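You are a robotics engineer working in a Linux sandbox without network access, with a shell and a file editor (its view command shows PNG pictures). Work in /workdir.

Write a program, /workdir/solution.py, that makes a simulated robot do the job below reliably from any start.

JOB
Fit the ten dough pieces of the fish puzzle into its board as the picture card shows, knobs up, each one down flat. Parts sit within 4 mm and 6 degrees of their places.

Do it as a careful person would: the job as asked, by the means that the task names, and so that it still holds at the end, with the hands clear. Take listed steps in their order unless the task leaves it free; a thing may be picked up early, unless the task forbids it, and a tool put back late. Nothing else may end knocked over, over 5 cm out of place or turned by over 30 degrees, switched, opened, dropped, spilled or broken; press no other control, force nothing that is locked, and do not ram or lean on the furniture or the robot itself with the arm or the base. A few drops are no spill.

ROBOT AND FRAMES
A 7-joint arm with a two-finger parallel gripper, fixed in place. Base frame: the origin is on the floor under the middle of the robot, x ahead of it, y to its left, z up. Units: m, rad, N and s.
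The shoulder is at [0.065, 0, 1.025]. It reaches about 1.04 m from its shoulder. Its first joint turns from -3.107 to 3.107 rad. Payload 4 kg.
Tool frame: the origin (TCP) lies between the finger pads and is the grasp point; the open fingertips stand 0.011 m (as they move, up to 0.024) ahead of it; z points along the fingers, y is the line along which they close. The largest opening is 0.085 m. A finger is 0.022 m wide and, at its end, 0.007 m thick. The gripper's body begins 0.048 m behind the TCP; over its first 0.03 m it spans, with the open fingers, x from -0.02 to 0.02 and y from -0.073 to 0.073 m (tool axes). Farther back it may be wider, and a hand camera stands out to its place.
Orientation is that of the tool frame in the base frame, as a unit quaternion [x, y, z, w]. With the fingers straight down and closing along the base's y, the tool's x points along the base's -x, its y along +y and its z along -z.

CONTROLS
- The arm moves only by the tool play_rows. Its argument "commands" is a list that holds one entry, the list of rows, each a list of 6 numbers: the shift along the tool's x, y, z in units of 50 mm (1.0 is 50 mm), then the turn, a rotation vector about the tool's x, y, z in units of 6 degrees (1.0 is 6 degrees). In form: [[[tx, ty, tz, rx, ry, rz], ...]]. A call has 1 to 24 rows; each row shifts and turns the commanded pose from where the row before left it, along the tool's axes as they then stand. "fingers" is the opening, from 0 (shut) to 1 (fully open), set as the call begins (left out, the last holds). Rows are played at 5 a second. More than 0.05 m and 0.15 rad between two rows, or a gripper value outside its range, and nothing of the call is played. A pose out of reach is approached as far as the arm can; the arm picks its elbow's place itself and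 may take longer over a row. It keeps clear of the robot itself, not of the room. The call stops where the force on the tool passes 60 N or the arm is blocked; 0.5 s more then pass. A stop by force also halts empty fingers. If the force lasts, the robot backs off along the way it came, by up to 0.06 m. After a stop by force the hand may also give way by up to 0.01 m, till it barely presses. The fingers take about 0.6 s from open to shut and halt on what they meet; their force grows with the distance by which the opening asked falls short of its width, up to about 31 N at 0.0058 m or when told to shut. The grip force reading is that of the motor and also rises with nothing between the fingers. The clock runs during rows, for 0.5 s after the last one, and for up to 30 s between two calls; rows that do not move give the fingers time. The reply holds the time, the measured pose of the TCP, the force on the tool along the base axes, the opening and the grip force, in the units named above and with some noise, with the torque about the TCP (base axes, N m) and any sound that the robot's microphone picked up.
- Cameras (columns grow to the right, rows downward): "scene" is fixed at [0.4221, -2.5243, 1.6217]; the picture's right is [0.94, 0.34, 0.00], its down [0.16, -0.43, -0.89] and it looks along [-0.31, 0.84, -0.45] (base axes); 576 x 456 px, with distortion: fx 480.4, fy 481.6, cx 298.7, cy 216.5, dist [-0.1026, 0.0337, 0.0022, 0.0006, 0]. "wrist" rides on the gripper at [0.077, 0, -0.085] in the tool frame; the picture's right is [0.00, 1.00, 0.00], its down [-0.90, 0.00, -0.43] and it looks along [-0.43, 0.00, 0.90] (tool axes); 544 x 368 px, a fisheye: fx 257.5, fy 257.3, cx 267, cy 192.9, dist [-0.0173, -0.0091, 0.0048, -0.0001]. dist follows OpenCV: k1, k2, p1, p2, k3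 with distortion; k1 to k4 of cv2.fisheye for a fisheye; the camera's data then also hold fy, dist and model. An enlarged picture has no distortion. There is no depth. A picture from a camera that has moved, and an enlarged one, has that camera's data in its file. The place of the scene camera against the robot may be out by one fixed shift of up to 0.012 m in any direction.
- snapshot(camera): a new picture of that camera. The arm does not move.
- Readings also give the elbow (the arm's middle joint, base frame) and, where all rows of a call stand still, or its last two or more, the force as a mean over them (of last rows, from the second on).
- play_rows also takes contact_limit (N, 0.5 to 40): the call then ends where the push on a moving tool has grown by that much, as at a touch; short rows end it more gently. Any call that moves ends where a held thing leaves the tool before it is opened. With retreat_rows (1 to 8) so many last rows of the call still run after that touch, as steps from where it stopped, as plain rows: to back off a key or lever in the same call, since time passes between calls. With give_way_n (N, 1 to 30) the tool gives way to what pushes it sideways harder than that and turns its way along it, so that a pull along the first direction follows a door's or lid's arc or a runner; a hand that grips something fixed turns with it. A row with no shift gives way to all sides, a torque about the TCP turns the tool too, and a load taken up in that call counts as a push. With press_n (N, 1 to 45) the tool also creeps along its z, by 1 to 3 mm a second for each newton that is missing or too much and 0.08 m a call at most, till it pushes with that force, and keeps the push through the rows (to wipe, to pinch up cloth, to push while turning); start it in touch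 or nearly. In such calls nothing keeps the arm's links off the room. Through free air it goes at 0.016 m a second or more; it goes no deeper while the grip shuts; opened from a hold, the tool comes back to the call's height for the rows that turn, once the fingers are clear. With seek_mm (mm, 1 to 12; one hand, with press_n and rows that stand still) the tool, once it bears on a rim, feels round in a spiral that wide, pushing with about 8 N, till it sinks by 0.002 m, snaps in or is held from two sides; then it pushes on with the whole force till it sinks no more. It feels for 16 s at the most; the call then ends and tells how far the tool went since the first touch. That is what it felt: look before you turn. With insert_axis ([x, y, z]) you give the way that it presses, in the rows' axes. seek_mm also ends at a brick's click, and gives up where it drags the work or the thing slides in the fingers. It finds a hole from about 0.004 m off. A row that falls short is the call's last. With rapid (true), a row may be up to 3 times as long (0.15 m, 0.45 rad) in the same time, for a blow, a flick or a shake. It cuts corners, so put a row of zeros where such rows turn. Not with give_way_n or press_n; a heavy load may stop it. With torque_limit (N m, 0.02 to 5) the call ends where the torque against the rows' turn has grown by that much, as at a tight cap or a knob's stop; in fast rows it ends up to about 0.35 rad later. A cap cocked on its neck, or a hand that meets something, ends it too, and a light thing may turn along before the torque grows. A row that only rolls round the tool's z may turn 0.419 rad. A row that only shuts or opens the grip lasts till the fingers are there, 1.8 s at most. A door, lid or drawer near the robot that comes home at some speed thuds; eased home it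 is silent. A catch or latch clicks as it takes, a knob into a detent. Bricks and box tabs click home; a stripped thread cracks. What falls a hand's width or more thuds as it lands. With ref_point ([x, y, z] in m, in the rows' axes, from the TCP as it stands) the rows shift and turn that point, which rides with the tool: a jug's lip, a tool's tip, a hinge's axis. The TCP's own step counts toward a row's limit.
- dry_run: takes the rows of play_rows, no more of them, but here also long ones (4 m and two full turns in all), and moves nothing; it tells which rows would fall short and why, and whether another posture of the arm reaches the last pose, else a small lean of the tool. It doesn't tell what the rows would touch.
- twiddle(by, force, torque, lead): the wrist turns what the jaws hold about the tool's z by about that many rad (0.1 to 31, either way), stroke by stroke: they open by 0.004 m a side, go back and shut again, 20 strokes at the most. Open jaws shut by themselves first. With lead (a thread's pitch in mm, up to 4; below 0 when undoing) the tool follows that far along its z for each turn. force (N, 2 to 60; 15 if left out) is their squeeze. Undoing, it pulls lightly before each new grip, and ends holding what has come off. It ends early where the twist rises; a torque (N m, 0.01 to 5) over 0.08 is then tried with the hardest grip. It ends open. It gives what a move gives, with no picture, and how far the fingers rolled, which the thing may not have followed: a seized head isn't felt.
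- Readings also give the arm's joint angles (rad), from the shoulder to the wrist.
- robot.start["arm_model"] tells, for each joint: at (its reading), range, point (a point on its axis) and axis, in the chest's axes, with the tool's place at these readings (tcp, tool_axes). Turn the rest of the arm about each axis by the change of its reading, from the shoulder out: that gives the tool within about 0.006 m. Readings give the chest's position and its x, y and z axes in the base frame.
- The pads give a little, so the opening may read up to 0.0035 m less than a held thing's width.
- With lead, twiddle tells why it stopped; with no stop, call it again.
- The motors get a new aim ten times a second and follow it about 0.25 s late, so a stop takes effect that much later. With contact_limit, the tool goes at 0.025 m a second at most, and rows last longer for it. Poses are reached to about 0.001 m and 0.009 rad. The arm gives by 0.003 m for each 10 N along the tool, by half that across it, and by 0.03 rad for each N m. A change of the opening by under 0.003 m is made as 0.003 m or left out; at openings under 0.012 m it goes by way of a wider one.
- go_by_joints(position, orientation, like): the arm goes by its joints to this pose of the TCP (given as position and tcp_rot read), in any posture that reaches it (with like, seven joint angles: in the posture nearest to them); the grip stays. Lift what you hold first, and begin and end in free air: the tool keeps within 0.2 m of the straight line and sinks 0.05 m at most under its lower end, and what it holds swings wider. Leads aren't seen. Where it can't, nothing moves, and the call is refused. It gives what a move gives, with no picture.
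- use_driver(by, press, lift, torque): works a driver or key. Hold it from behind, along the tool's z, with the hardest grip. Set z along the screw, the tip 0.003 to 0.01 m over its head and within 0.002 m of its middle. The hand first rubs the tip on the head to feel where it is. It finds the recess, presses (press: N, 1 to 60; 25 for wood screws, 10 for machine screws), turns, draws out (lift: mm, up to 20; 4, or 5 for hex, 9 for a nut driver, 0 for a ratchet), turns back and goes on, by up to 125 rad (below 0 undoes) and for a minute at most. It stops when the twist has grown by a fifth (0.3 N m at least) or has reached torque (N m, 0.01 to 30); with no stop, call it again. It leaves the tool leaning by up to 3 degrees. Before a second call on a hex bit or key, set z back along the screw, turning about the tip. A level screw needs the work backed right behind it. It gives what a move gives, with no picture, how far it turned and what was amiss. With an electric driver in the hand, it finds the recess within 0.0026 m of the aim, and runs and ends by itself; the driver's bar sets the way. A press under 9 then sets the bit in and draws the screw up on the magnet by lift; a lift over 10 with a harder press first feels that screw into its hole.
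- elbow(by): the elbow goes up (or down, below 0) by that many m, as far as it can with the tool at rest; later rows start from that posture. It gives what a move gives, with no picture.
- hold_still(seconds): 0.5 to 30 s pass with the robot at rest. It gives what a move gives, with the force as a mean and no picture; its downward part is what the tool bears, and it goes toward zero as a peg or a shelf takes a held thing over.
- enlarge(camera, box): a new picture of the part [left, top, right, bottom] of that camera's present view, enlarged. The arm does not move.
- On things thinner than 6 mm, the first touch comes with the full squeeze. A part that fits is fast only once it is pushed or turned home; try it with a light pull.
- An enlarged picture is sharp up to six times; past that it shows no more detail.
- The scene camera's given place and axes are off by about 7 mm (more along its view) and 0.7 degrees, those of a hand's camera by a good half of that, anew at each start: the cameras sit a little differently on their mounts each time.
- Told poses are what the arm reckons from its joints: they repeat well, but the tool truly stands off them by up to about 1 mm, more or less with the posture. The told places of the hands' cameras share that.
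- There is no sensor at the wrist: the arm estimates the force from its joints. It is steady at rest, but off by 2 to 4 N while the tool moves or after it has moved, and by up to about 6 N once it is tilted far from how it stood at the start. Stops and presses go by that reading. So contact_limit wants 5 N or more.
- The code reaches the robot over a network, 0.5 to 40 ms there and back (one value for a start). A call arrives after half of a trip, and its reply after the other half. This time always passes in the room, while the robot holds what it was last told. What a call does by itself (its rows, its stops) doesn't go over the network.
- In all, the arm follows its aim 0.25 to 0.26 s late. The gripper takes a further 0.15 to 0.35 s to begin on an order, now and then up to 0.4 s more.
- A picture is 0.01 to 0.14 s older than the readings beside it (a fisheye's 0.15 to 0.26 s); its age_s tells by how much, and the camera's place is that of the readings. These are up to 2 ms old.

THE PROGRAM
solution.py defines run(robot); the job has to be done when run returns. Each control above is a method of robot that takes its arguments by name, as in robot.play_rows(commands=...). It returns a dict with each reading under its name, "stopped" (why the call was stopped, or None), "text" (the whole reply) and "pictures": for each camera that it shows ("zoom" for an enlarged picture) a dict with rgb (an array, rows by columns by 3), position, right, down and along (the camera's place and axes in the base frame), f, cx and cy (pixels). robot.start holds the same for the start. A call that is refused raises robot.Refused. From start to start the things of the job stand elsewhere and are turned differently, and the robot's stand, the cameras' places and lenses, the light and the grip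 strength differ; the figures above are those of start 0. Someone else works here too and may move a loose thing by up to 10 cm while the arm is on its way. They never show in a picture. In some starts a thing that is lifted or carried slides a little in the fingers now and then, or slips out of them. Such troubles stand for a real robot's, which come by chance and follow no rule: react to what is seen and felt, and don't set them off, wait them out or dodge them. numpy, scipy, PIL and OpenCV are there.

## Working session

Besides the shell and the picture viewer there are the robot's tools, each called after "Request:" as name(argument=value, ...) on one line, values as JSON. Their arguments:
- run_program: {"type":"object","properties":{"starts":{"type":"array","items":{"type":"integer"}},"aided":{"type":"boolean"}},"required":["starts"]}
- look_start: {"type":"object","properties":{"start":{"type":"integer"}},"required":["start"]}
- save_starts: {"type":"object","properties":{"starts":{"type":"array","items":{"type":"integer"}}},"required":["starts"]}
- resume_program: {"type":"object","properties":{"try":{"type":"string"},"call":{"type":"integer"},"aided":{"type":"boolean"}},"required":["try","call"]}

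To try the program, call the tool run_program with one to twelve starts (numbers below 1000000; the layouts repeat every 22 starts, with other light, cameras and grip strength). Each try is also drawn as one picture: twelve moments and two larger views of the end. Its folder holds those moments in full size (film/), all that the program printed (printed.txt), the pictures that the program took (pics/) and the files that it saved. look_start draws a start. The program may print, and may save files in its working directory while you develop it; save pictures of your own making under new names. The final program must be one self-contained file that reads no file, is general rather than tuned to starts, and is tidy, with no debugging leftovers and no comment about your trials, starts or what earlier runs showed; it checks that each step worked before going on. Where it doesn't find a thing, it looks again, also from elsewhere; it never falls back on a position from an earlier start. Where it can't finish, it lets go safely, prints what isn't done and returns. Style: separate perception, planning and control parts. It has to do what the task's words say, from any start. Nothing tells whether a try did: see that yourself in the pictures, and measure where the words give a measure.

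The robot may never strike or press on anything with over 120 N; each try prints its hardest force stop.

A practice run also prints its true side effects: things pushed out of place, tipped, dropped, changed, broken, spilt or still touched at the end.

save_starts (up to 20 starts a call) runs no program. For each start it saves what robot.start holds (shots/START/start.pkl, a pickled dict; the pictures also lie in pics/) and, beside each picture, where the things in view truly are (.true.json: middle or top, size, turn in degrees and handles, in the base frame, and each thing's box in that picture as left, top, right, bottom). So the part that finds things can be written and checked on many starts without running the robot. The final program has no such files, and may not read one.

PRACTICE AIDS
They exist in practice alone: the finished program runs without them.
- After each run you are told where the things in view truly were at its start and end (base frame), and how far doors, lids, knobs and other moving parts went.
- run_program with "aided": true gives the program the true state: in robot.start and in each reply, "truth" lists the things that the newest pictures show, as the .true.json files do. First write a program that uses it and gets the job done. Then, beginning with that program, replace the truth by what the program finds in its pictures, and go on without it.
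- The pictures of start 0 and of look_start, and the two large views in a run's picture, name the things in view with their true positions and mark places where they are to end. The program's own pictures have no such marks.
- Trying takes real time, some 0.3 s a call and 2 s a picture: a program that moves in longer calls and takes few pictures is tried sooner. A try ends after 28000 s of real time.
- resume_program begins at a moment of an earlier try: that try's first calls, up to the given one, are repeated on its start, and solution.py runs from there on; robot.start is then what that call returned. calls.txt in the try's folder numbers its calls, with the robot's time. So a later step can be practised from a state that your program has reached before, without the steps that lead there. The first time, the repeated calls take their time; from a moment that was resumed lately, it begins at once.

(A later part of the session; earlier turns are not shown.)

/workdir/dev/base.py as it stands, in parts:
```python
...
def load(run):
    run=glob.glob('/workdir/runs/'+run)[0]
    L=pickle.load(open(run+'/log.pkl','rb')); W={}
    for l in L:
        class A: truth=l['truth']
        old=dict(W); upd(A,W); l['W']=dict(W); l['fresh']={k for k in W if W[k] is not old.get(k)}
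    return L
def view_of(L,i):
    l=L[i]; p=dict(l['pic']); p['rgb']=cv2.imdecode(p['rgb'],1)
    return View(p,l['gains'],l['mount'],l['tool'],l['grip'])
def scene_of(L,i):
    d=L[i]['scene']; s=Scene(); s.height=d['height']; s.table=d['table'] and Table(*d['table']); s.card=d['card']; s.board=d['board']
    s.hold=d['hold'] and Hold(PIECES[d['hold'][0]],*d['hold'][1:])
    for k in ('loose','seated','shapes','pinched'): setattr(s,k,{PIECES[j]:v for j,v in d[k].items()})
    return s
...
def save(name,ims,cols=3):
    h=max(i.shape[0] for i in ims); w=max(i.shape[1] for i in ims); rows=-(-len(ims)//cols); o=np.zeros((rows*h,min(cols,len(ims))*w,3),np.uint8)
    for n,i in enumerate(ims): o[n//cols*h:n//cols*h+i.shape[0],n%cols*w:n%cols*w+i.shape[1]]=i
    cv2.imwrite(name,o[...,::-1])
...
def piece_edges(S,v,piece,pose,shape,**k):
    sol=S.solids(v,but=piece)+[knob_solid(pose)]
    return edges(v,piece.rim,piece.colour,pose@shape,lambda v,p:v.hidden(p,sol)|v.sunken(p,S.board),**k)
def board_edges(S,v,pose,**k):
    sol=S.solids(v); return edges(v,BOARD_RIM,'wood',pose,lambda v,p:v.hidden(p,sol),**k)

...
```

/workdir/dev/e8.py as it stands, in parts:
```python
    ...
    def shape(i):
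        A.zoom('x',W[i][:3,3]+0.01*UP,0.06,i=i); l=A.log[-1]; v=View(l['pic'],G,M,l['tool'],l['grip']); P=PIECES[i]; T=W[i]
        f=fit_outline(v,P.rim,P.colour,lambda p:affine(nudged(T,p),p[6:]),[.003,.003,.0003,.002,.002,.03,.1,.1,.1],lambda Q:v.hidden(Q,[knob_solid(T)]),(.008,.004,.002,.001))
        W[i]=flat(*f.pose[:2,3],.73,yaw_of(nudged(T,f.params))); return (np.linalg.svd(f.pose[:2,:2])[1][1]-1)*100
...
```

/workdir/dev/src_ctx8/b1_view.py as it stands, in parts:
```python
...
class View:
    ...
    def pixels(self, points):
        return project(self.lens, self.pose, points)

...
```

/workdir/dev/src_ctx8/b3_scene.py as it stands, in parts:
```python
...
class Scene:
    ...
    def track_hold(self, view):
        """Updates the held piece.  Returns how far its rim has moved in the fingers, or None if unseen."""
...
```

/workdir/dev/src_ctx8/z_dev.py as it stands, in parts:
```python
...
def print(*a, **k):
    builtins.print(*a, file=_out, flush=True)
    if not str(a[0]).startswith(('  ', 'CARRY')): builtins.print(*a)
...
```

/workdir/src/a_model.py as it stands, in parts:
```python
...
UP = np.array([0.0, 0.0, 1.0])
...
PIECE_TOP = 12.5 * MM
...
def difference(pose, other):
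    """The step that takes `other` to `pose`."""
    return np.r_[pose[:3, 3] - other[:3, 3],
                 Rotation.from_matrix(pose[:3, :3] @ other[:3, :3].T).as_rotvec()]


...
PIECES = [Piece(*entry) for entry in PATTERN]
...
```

```bash
cd /workdir; cat > /tmp/a.py <<'E'
exec(open('dev/base.py').read())
L=load('063_start41'); ims=[]
for i in (36,37,124,125):
    S=scene_of(L,i+1); v=view_of(L,i); p=PIECES[0]
    pose=L[i]['tool']@S.hold.pose
    im=board_edges(S,v,S.board,reach=2,k=2); im=piece_edges(S,v,p,pose,S.hold.shape,im=im,k=2,reach=2)
    c=np.int32(2*v.pixels(pose[:3,3]+PIECE_TOP*UP)); print(im.shape,c, np.round(S.hold.shape[:2,:2].ravel(),3))
    ims.append(im[max(c[1]-330,0):c[1]+270,max(c[0]-380,0):c[0]+380])
save('/tmp/v.png',ims,2)
E
python /tmp/a.py; sed -n 1,56p src/a_model.py
```

```text
(1088, 1088, 3) [545 599] [1.   0.01 0.01 0.86]
(1088, 1088, 3) [549 577] [1.   0.02 0.02 0.85]
(1088, 1088, 3) [543 676] [0.88 0.04 0.04 0.98]
(1088, 1088, 3) [552 642] [0.87 0.05 0.05 0.98]
"""Fit the ten knobbed dough pieces of the fish puzzle into its board.

The file has four parts: the model of the puzzle and the hand, perception
(wrist camera only), planning, and control.  Units are m, rad and N.
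"""
from collections import namedtuple
from contextlib import suppress
from heapq import heappop, heappush
from itertools import product

import cv2
import numpy as np
from scipy.ndimage import gaussian_filter1d
from scipy.optimize import least_squares
from scipy.spatial.transform import Rotation

# ======================================================================
# Model
# ======================================================================

MM = 0.001
DEG = np.pi / 180
UP = np.array([0.0, 0.0, 1.0])

# Corners of the cutting pattern in the board's frame (mm, head toward -x).
NODES = dict(
    nose=(-126, -2), h1=(-108, 28), h2=(-72, 50), m1=(-62, 0), h3=(-72, -48), h4=(-108, -27),
    t1=(-22, 60), c1=(-14, 8), b1=(-22, -58), t2=(36, 50), c2=(26, -4), b2=(36, -46),
    t3=(74, 22), b3=(74, -20), c3=(74, 2), tm=(112, -2), tt=(126, 58), tb=(120, -64),
    f1=(2, 94), f2=(48, 80), g1=(2, -90), g2=(26, -88))
FISH = "h4 h3 b1 g1 g2 b2 b3 tb tm tt t3 t2 f2 f1 t1 h2 h1 nose"
# The picture on the card: name, colour and corners of each piece.
PATTERN = (
    ("head", "yellow", "nose h4 h3 m1 h2 h1"),
    ("upper front", "red", "m1 c1 t1 h2"),
    ("lower front", "blue", "h3 b1 c1 m1"),
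    ("upper middle", "orange", "c1 c2 t2 t1"),
    ("lower middle", "pink", "b1 b2 c2 c1"),
    ("rear", "green", "b2 b3 t3 t2 c2"),
    ("upper tail", "purple", "c3 tm tt t3"),
    ("lower tail", "orange", "b3 tb tm c3"),
    ("top fin", "blue", "t1 t2 f2 f1"),
    ("belly fin", "red", "b1 g1 g2 b2"))

TABLE_HEIGHT = 0.73          # nominal; measured during the camera calibration
BOARD_HALF = (0.150, 0.115)
BOARD_TOP = 16.7 * MM
RECESS_FLOOR = 7.8 * MM
PIECE_TOP = 12.5 * MM
KNOB_MIDDLE = 28 * MM
KNOB_TOP = 34 * MM
KNOB_RADIUS = 7 * MM
GRIP_SQUASH = 0.14           # by this share the dough gets narrower between the fingers
CARD_HALF_WIDTH, CARD_HEIGHT, CARD_LEAN = 0.17, 0.26, 26 * DEG

FINGERTIP = 24 * MM          # ahead of the TCP when nearly shut
```

View /tmp/v.png

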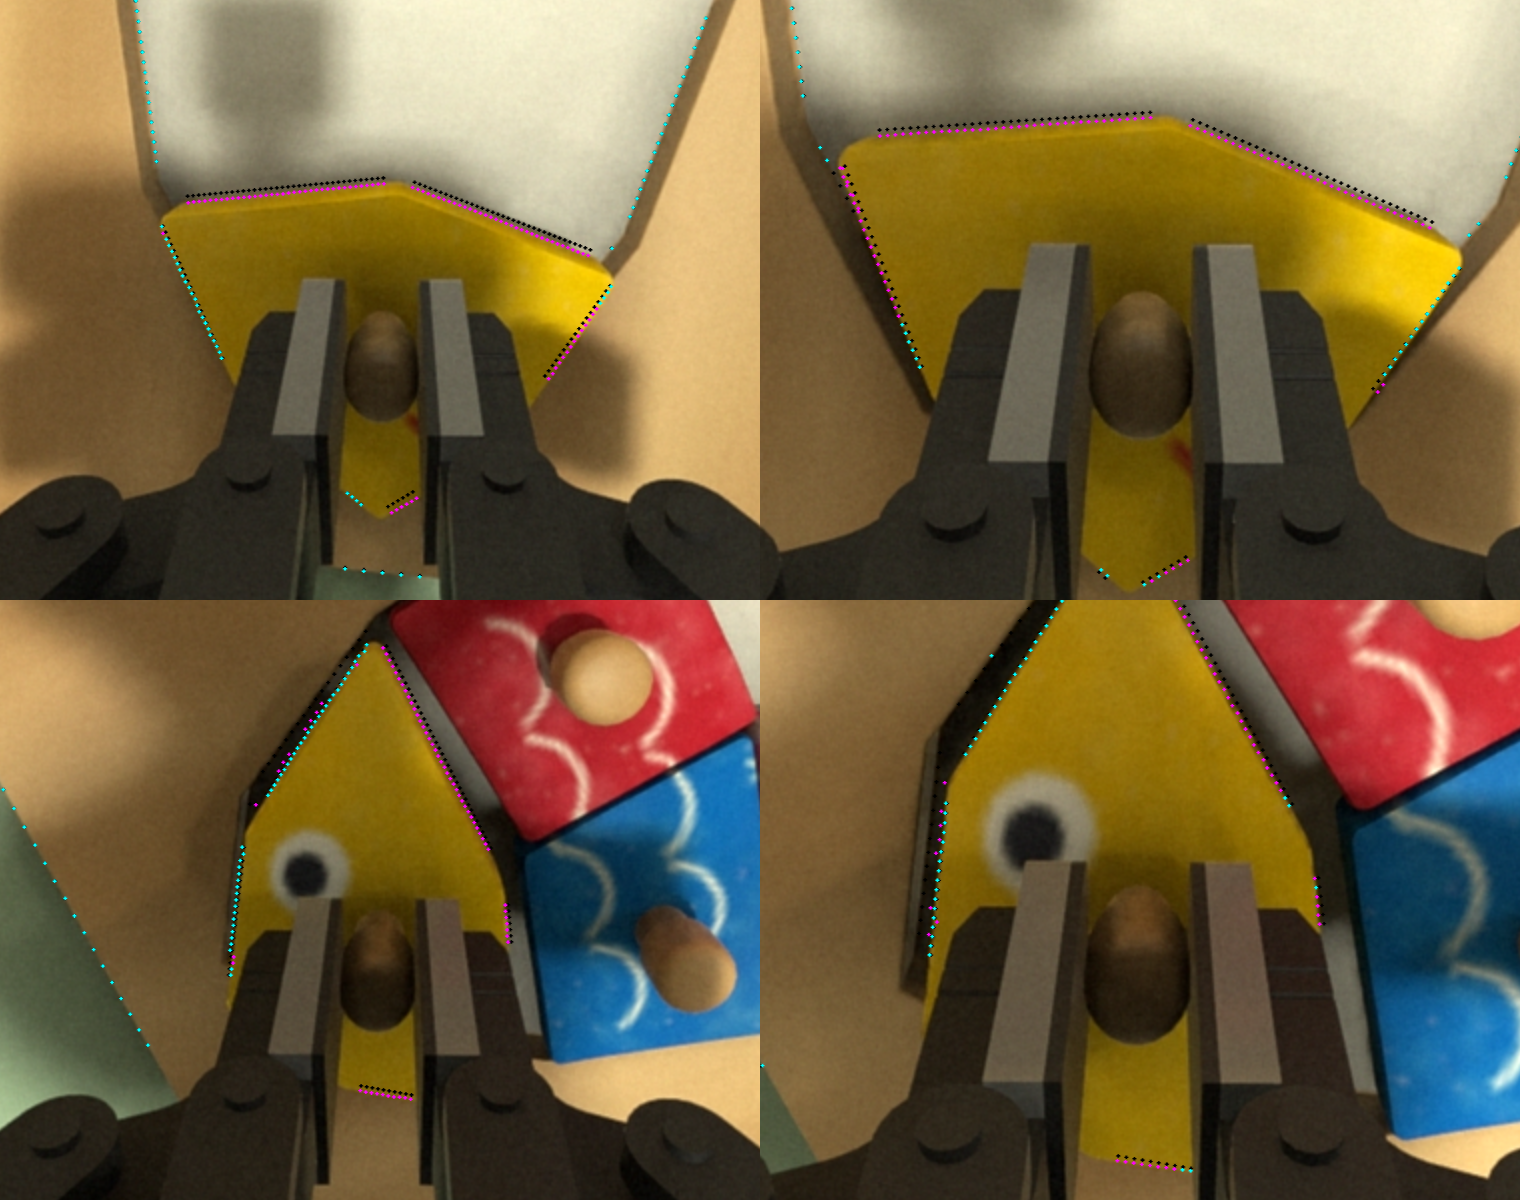

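```bash
cd /workdir; sed -n 1,304p src/b3_scene.py | awk '/def fit_board/{f=1} /def patches/{f=0} f' | head -150; grep -n "def " src/b3_scene.py | tr '\n' ' ' | cut -c1-1500
```

```text
    def fit_board(self, view, guess, shift, rise, reaches):
        """The board near a guess; `shift` and `rise` (mm) say how far off that may be."""
        level = flat(*guess[:2, 3], self.height, yaw_of(guess))
        spread = np.array([shift, shift, rise, 3 * rise, 3 * rise, 5 * shift]) * MM
        solids = self.solids(view)
        rim = Feature(BOARD_RIM, "wood", lambda _, points: view.hidden(points, solids))
        return fit_outline([view], [rim], lambda step: nudged(level, step), spread, reaches)

    def track_board(self, view):
        """Updates the board from a view; false if it isn't where it was."""
        fit = self.fit_board(view, self.board, 1.5, 0.7, (4, 2, 1))
        print("   board", np.round(difference(fit.pose, self.board) * K, 2), round(fit.support, 2), fit.length)  #D
        if fit.support < 0.5 or fit.length < 25:
            return False
        self.board = fit.pose
        return True

    def find_board(self, view):
        """Searches a wide view for the board."""
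        known, self.seated = self.seated, {}
        centre = np.r_[self.table.pose[:2, 3], self.height]
        match = match_board(view, centre, 0.5, np.arange(0, 360, 5) * DEG, self.solids(view))
        self.seated, before, self.board = known, self.board, match.pose
        fit = self.fit_board(view, match.pose, 12, 2, (16, 10, 5, 3, 2))
        print("   find board", round(match.score, 2), round(fit.support, 2), fit.length)  #D
        found = match.score > 0.25 and fit.support > 0.55 and fit.length > 120
        self.board = fit.pose if found else before
        return found

    # ---- the pieces ----

    def fit_piece(self, views, piece, pose, shape, spread, reaches, with_knob=False):
        """A piece near a pose.  It shifts and turns about its knob, along the hand's level axes."""
        axes, knob = hand_axes(views[0].tool), knob_of(pose)
        narrower = squash(self.pinched[piece], 1.0)
        solids = {view: self.solids(view, but=piece) for view in views}

        def rigid(params):
            return frame(knob + axes @ params[:3], turn(axes @ params[3:6])) @ frame(-knob) @ pose

        def obscured(view, points):
            return view.hidden(points, solids[view] + [knob_solid(pose)]) | view.sunken(points, self.board)

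        features = [Feature(piece.rim, piece.colour, obscured)]
        if with_knob:
            features.append(Feature(KNOB, "wood", lambda view, points: view.hidden(points, solids[view])))
        fit = fit_outline(views, features, lambda params: rigid(params) @ (shape + params[6] * narrower),
                          spread, reaches)
        return Sighting(rigid(fit.params), shape + fit.params[6] * narrower, fit)

9:def spread_of(shift, rise, lean, yaw, squashing=0.0): 17:    def __init__(self): 26:    def missing(self): 30:    def lacks(self, colour): 33:    def lying(self): 37:    def forget(self, piece): 41:    def forms(self, piece): 46:    def width(self, piece, direction): 50:    def board_gap(self, point): 55:    def on_table(self, piece): 58:    def tallest(self): 64:    def blocked(self, piece): 72:    def solids(self, view, but=None): 81:    def card_solids(self): 86:    def fit_board(self, view, guess, shift, rise, reaches): 94:    def track_board(self, view): 103:    def find_board(self, view): 117:    def fit_piece(self, views, piece, pose, shape, spread, reaches, with_knob=False): 123:        def rigid(params): 126:        def obscured(view, points): 136:    def patches(self, view, colour, centre, half, cell): 147:    def patch_near(self, view, colour, point): 151:    def guesses(self, view, colour, point): 162:    def accept(self, sightings, views): 164:        def quality(entry): 183:    def identify(self, view, colour, point): 189:    def fit_leaning(self, views, piece, pose, shape): 195:    def triangulate(self, views, colour, point): 202:    def knob_misfit(self, views, piece, pose): 209:    def find_tumbled(self, views, colour, point): 228:    def record(self, piece, sighting): 241:    def track_loose(self, view, piece, shift): 252:    def track_seated(self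, view): 261:    def take_hold(self, view, piece): 273:    def track_hold(self, view): 289:    def confirm(self
```

```bash
cd /workdir; sed -n 9,14p src/b3_scene.py; sed -n 228,304p src/b3_scene.py; sed -n 73,262p src/a_model.py | awk '/^class Rim|^class Piece|^def inset|^RECESS|^BOARD_RIM|^PIECES|^def squash|^def knob_of/{f=1} f' | tail -118
```

```text
def spread_of(shift, rise, lean, yaw, squashing=0.0):
    """Allowances for a piece's fit, from millimetres, degrees and a share of its width."""
    return np.r_[np.array([shift, shift, rise]) * MM, np.array([lean, lean, yaw]) * DEG, squashing]


class Scene:
    def record(self, piece, sighting):
        """Notes a piece as seated if it is down flat in its place, and else as loose."""
        self.forget(piece)
        pose, self.shapes[piece] = sighting.pose, sighting.shape
        local = np.linalg.inv(self.board) @ pose
        distance, angle = piece.offset(local)
        if piece.lies_flat(local, RECESS_FLOOR) and distance < 3 * MM and angle < 4.5 * DEG:
            self.seated[piece] = flat(*local[:2, 3], RECESS_FLOOR, yaw_of(local))
        elif piece.lies_flat(pose, self.height):
            self.loose[piece] = flat(*pose[:2, 3], self.height, yaw_of(pose))
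        else:
            self.loose[piece] = pose

    def track_loose(self, view, piece, shift):
        """Updates a loose piece that may be `shift` mm off; false if it isn't there."""
        spread, reaches = spread_of(shift, 0, 0, 1.5 * shift), (2.5 * shift, shift + 1, 2, 1)
        sighting = max((self.fit_piece([view], piece, self.loose[piece], shape, spread, reaches)
                        for shape in self.forms(piece)), key=lambda sighting: sighting.fit.support)
        print("   loose", show(sighting), np.round(np.diag(sighting.shape), 2))  #D
        if sighting.fit.support < 0.7 or sighting.fit.length < 25:
            return False
        self.loose[piece], self.shapes[piece] = sighting.pose, sighting.shape
        return True

    def track_seated(self, view):
        """Updates the seated pieces that a view shows well."""
        for piece, pose in self.seated.items():
            sighting = self.fit_piece([view], piece, self.board @ pose, self.shapes[piece],
                                      spread_of(0.3, 0, 0, 0.4), (1.5, 1))
            if sighting.fit.support > 0.7 and sighting.fit.length > 25:
                print("   neighbour", piece.name, show(sighting))  #D
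                self.seated[piece] = np.linalg.inv(self.board) @ sighting.pose

    def take_hold(self, view, piece):
        """Measures a piece that has just been pinched and still rests where it lay."""
        pose = self.loose[piece]
        shape = self.shapes[piece] + squash(self.pinched[piece], GRIP_SQUASH)
        sighting = self.fit_piece([view], piece, pose, shape, spread_of(1.5, 0.2, 0.3, 3, 0.05), (5, 3, 2, 1))
        print("   pinched", show(sighting))  #D
        if sighting.fit.support < 0.6 or sighting.fit.length < 20:
            return False
        self.forget(piece)
        self.hold = Hold(piece, np.linalg.inv(view.tool) @ sighting.pose, sighting.shape)
        return True

    def track_hold(self, view):
        """Updates the held piece.  Returns how far its rim has moved in the fingers, or None if unseen."""
        piece, pose = self.hold.piece, view.tool @ self.hold.pose
        sighting = self.fit_piece([view], piece, pose, self.hold.shape, spread_of(0.3, 0, 0, 0.6, 0.015), (2, 1))
        print("   held", show(sighting))  #D
        shift = np.linalg.norm(sighting.fit.params[:2])
        if sighting.fit.support < 0.8 or shift > 0.5 * MM:
            sliding = np.r_[np.array([3, 0.4, 3]) * MM, np.array([3, 10, 4]) * DEG, 0.02]
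            sighting = self.fit_piece([view], piece, pose, self.hold.shape, sliding, (10, 6, 3, 2, 1))
            print("   slid", show(sighting))  #D
        if sighting.fit.support < 0.6 or sighting.fit.length < 15:
            return None
        self.hold = Hold(piece, np.linalg.inv(view.tool) @ sighting.pose, sighting.shape)
        moved = carry_points(sighting.pose, piece.rim.upper) - carry_points(pose, piece.rim.upper)
        return np.linalg.norm(moved, axis=1).max()

    def confirm(self, view, piece, pose):
        """Measures a piece that should lie flat at a pose, from above; false if it doesn't."""
        self.forget(piece)
        for shape in self.forms(piece):
            level = self.fit_piece([view], piece, pose, shape, spread_of(2, 0, 0, 3, 0.04), (6, 3))
            sighting = self.fit_piece([view], piece, level.pose, level.shape, spread_of(3, 4, 8, 2, 0.02), (4, 2, 1),
                                      with_knob=True)
            print("   confirm", piece.name, show(level), show(sighting))  #D
            fit = sighting.fit
            if fit.support > 0.65 and fit.length > 0.25 * len(piece.rim.upper) and fit.extra >= 8:
                if not piece.lies_flat(sighting.pose, pose[2, 3]):
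                    return False
                sighting = self.fit_piece([view], piece, level.pose, level.shape, spread_of(1, 0, 0, 2, 0.02), (2, 1))
                self.record(piece, sighting)
                return True
        return False
    direction = unit(np.r_[direction, 0])
    return -share * np.outer(direction, direction)


def at_height(outline, z):
    return np.c_[outline, np.broadcast_to(z, len(outline))]


def carry_outline(pose, outline):
    return outline @ pose[:2, :2].T + pose[:2, 3]


def depth_in(outline, points):
    """How far points lie inside a polygon; negative outside."""
    polygon = np.float32(outline / MM)
    return np.array([cv2.pointPolygonTest(polygon, (x / MM, y / MM), True) for x, y in points]) * MM


def edge_normals(outline):
    along = unit(np.roll(outline, -1, 0) - outline)
    return np.c_[along[:, 1], -along[:, 0]]


def grown(outline, by):
    """A counter-clockwise polygon with all its edges moved outward."""
    after = edge_normals(outline)
    before = np.roll(after, 1, 0)
    return outline + by * (before + after) / (1 + (before * after).sum(1, keepdims=True))


def hull(*outlines):
    corners = np.float32(np.concatenate(outlines) / MM)
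    return cv2.approxPolyDP(cv2.convexHull(corners), 0.05, True)[:, 0] * MM


def centroid(outline):
    following = np.roll(outline, -1, 0)
    cross = outline[:, 0] * following[:, 1] - outline[:, 1] * following[:, 0]
    return ((outline + following) * cross[:, None]).sum(0) / (3 * cross.sum())


def pattern_outline(corners):
    return np.array([NODES[name] for name in corners.split()]) * MM


def rectangle(half):
    return np.array([(-1, -1), (1, -1), (1, 1), (-1, 1)]) * np.array(half)


def rim_samples(outline, margin, spacing):
    """Points along the straight parts of a polygon, and the outward normal at each."""
    points, normals = [], []
    for start, end, normal in zip(outline, np.roll(outline, -1, 0), edge_normals(outline)):
        length = np.linalg.norm(end - start)
        share = np.linspace(margin, length - margin, int((length - 2 * margin) / spacing) + 1) / length
        points.append(start + share[:, None] * (end - start))
        normals.append(np.tile(normal, (len(share), 1)))
    return np.concatenate(points), np.concatenate(normals)


class Rim(namedtuple("Rim", "upper lower normals")):
    """Points along a solid's upper and lower edge, and the outward normal at each."""

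    def silhouette(self, eye):
        """The points that the eye sees farthest out, with their normals and tangents."""
        slope = ((eye - self.upper) * self.normals).sum(1) / (eye[2] - self.upper[:, 2])
        drop = self.lower - self.upper
        side_seen = (drop * self.normals).sum(1) > slope * drop[:, 2]
        return np.where(side_seen[:, None], self.lower, self.upper), self.normals, np.cross(UP, self.normals)


class Ball(namedtuple("Ball", "centre radius")):
    """The head of a knob."""

    def silhouette(self, eye):
        """Like a rim's, without the part where the stem shows."""
        sight = unit(eye - self.centre)
        first = unit(np.cross(sight, (1, 0, 0)))
        angles = np.arange(0, 360, 9)[:, None] * DEG
        normals = np.cos(angles) * first + np.sin(angles) * np.cross(sight, first)
        normals = normals[normals[:, 2] > -0.06]
        return self.centre + self.radius * normals, normals, np.cross(sight, normals)


def rim_of(outline, upper, lower, margin, spacing, side=1):
    """The rim along an outline; `upper` and `lower` are (offset, height) in mm; side -1 is a hole."""
    points, normals = rim_samples(outline, margin * MM, spacing * MM)
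    edges = [at_height(points + offset * MM * normals, z * MM) for offset, z in (upper, lower)]
    return Rim(*edges, side * at_height(normals, 0))


class Piece:
    """One piece.  Its origin lies on its underside, below the knob."""

    def __init__(self, name, colour, corners):
        self.name, self.colour = f"{colour} {name}", colour
        outline = grown(pattern_outline(corners), -0.7 * MM)
        middle = centroid(outline)
        self.outline = outline - middle
        self.place = flat(*middle, RECESS_FLOOR, 0)
        self.radius = np.linalg.norm(self.outline, axis=1).max()
        self.corners = np.r_[at_height(self.outline, 0), at_height(self.outline, PIECE_TOP)]
        self.rim = rim_of(self.outline, (-0.05, 12.0), (-0.05, 1.3), 3.5, 1.2)

    def lies_flat(self, pose, height):
        """Whether all corners are down at a height, and none rests on the board or on another piece."""
        corners = carry_points(pose, at_height(self.outline, 0))[:, 2] - height
        return abs(corners).max() < 4.5 * MM

    def offset(self, pose):
        """How far a pose in the board's frame is from the piece's place: distance and angle."""
        step = difference(pose, self.place)
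        return np.linalg.norm(step[:2]), abs(step[5])


PIECES = [Piece(*entry) for entry in PATTERN]
KNOB = Ball((KNOB_MIDDLE + 1.4 * MM) * UP, KNOB_RADIUS)
RECESS = grown(pattern_outline(FISH), 0.7 * MM)
```

```bash
cd /workdir; cat > /tmp/a.py <<'E'
exec(open('dev/base.py').read())
L=load('063_start41')
for i in (34,35,36,37,38,39):
    print(i,L[i]['tag'],L[i]['n'])
    S=scene_of(L,i); v=view_of(L,i)
    if S.hold: 
        S.track_hold(v); print(difference(S.hold.pose,scene_of(L,i+1).hold.pose)*K)
E
python /tmp/a.py; grep -n "class View" -A32 src/b1_view.py; grep -n "    def close" -A22 src/b1_view.py
```

```text
34 pick 106
35 align 112
   held [ 0.47  0.02  0.    0.   -0.   -0.    0.19] 1.00 122+0
[-0.46 -0.   -0.13  0.01 -0.   -0.05]
36 align 121
   held [ 1.12  0.04  0.    0.   -0.    0.06  0.25] 0.97 118+0
   slid [ 0.82  0.    0.8   0.09 -0.49  0.08  0.75] 0.97 117+0
[-0.79  0.09 -1.06 -0.06 -0.49 -0.12]
37 seat 124
   held [ 0.58  0.25  0.    0.   -0.    0.46 -0.53] 0.50 60+0
   slid [-0.19 -0.03  1.28 -1.27 -4.15 -1.79  1.12] 0.97 117+0
[-0.87 -0.36  0.01  0.64 -0.14  0.24]
38 align 127
   held [ 0.31 -0.17  0.   -0.   -0.   -0.34 -0.28] 0.98 119+0
[-0.75 -0.13 -0.22  0.02 -0.   -0.07]
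39 align 130
   held [ 0.61 -0.23  0.   -0.   -0.    0.14 -0.36] 0.95 116+0
   slid [ 1.45 -0.03  0.21 -0.48  2.02  0.1   0.09] 0.93 113+0
[-0.34 -0.02 -0.37  0.49  2.02  0.06]
87:class View:
88-    """A colour-balanced picture with the corrected pose of its camera."""
89-
90-    def __init__(self, picture, gains, mount, tool, opening):
91-        self.lens = picture
92-        self.rgb = picture["rgb"] * gains.astype(np.float32)
93-        self.told = camera_pose(picture)
94-        self.pose = self.told @ mount
95-        self.eye = self.pose[:3, 3]
96-        self.tool = tool
97-        self.fingers = finger_solids(tool, opening)
98-
99-    def pixels(self, points):
100-        return project(self.lens, self.pose, points)
101-
102-    def inside(self, pixels):
103-        height, width = self.rgb.shape[:2]
104-        u, v = np.moveaxis(pixels, -1, 0)
105-        within = (u > 1) & (v > 1) & (u < width - 2) & (v < height - 2)
106-        if self.lens.get("model") == "fisheye":
107-            within &= np.hypot(u - self.lens["cx"], v - self.lens["cy"]) < 0.98 * self.lens["f"]
108-        return within
109-
110-    def sample(self, pixels):
111-        return cv2.remap(self.rgb, pixels.astype(np.float32), None, cv2.INTER_LINEAR,
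112-                         borderMode=cv2.BORDER_REPLICATE)
113-
114-    def hidden(self, points, solids=()):
115-        """Which points lie behind the fingers or one of the convex solids."""
116-        behind = np.zeros(len(points), bool)
117-        for planes in [*self.fingers, *solids]:
118-            depth = points @ planes[:, :3].T + planes[:, 3]
119-            rate = (self.eye - points) @ planes[:, :3].T
289:    def close(self, tool, point, radius):
290-        """An enlarged view of a level disc."""
291-        angles = np.linspace(0, 2 * np.pi, 16)
292-        circle = point + radius * np.c_[np.cos(angles), np.sin(angles), np.zeros(16)]
293-        pixels = project(self.first, tool @ self.in_tool @ self.mount, circle)
294-        size = np.array(self.first["rgb"].shape[1::-1])
295-        low = np.clip(pixels.min(0), 0, size - 24)
296-        high = np.clip(pixels.max(0), low + 24, size)
297-        reply = self.robot.enlarge(camera="wrist", box=[int(side) for side in (*low, *high)])
298-        return self.view(reply["pictures"]["zoom"])
```

```bash
cd /workdir; grep -n "^class Camera" -A26 src/b1_view.py; grep -n "^def tool_pose" -A6 src/*.py; grep -n "^def camera_pose" -A6 src/*.py
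```

```text
269:class Camera:
270-    """Takes the wrist pictures.  It holds the colour balance and the correction of the mount."""
271-
272-    def __init__(self, robot, opening):
273-        self.robot, self.opening = robot, opening
274-        self.first = robot.start["pictures"]["wrist"]
275-        self.in_tool = np.linalg.inv(tool_pose(robot.start)) @ camera_pose(self.first)
276-        self.gains = table_balance(self.first["rgb"])
277-        self.mount = np.eye(4)
278-
279-    def view(self, picture):
280-        tool = camera_pose(picture) @ np.linalg.inv(self.in_tool)
281-        return View(picture, self.gains, self.mount, tool, self.opening())
282-
283-    def wide(self, rebalance=False):
284-        picture = self.robot.snapshot(camera="wrist")["pictures"]["wrist"]
285-        if rebalance:
286-            self.gains = table_balance(picture["rgb"])
287-        return self.view(picture)
288-
289-    def close(self, tool, point, radius):
290-        """An enlarged view of a level disc."""
291-        angles = np.linspace(0, 2 * np.pi, 16)
292-        circle = point + radius * np.c_[np.cos(angles), np.sin(angles), np.zeros(16)]
293-        pixels = project(self.first, tool @ self.in_tool @ self.mount, circle)
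294-        size = np.array(self.first["rgb"].shape[1::-1])
295-        low = np.clip(pixels.min(0), 0, size - 24)
src/a_model.py:133:def tool_pose(readings):
src/a_model.py-134-    return frame(readings["position"], Rotation.from_quat(readings["tcp_rot"]).as_matrix())
src/a_model.py-135-
src/a_model.py-136-
src/a_model.py-137-def hand_axes(tool):
src/a_model.py-138-    """Level axes that go with a tool pose: away from the camera, along the closing line, and up."""
src/a_model.py-139-    closing = unit(tool[:3, 1] * (1, 1, 0))
src/b1_view.py:34:def camera_pose(picture):
src/b1_view.py-35-    """Where the robot reckons its camera to be."""
src/b1_view.py-36-    left, _, right = np.linalg.svd(np.c_[picture["right"], picture["down"], picture["along"]])
src/b1_view.py-37-    return frame(picture["position"], left @ right)
src/b1_view.py-38-
src/b1_view.py-39-
src/b1_view.py-40-def project(lens, pose, points):
```

```bash
cd /workdir; ls; wc -l src/*; cat dev/build.sh; ls runs | tail -20
```

```text
__pycache__
dev
pics
runs
shots
solution.py
src
start0
  266 src/a_model.py
  298 src/b1_view.py
  156 src/b2_chart.py
  304 src/b3_scene.py
  404 src/c_planning.py
  553 src/d_control.py
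   34 src/z_dev.py
 2015 total
#!/bin/bash
cd /workdir
if [ "$1" = final ]; then
  cat src/a_model.py src/b1_view.py src/b2_chart.py src/b3_scene.py src/c_planning.py src/d_control.py | grep -v '#D$' > solution.py
else
  cat src/a_model.py src/b1_view.py src/b2_chart.py src/b3_scene.py src/c_planning.py src/d_control.py src/z_dev.py > solution.py
fi
python -m py_compile solution.py && wc -l solution.py
063_start41
063_start42
063_start43
063_start45
064_start5
065_start34
065_start35
065_start38
066_start30
066_start31
066_start38
067_start27
067_start29
067_start30
067_start31
067_start34
067_start38
068_start35
068_start36
068_start43
```

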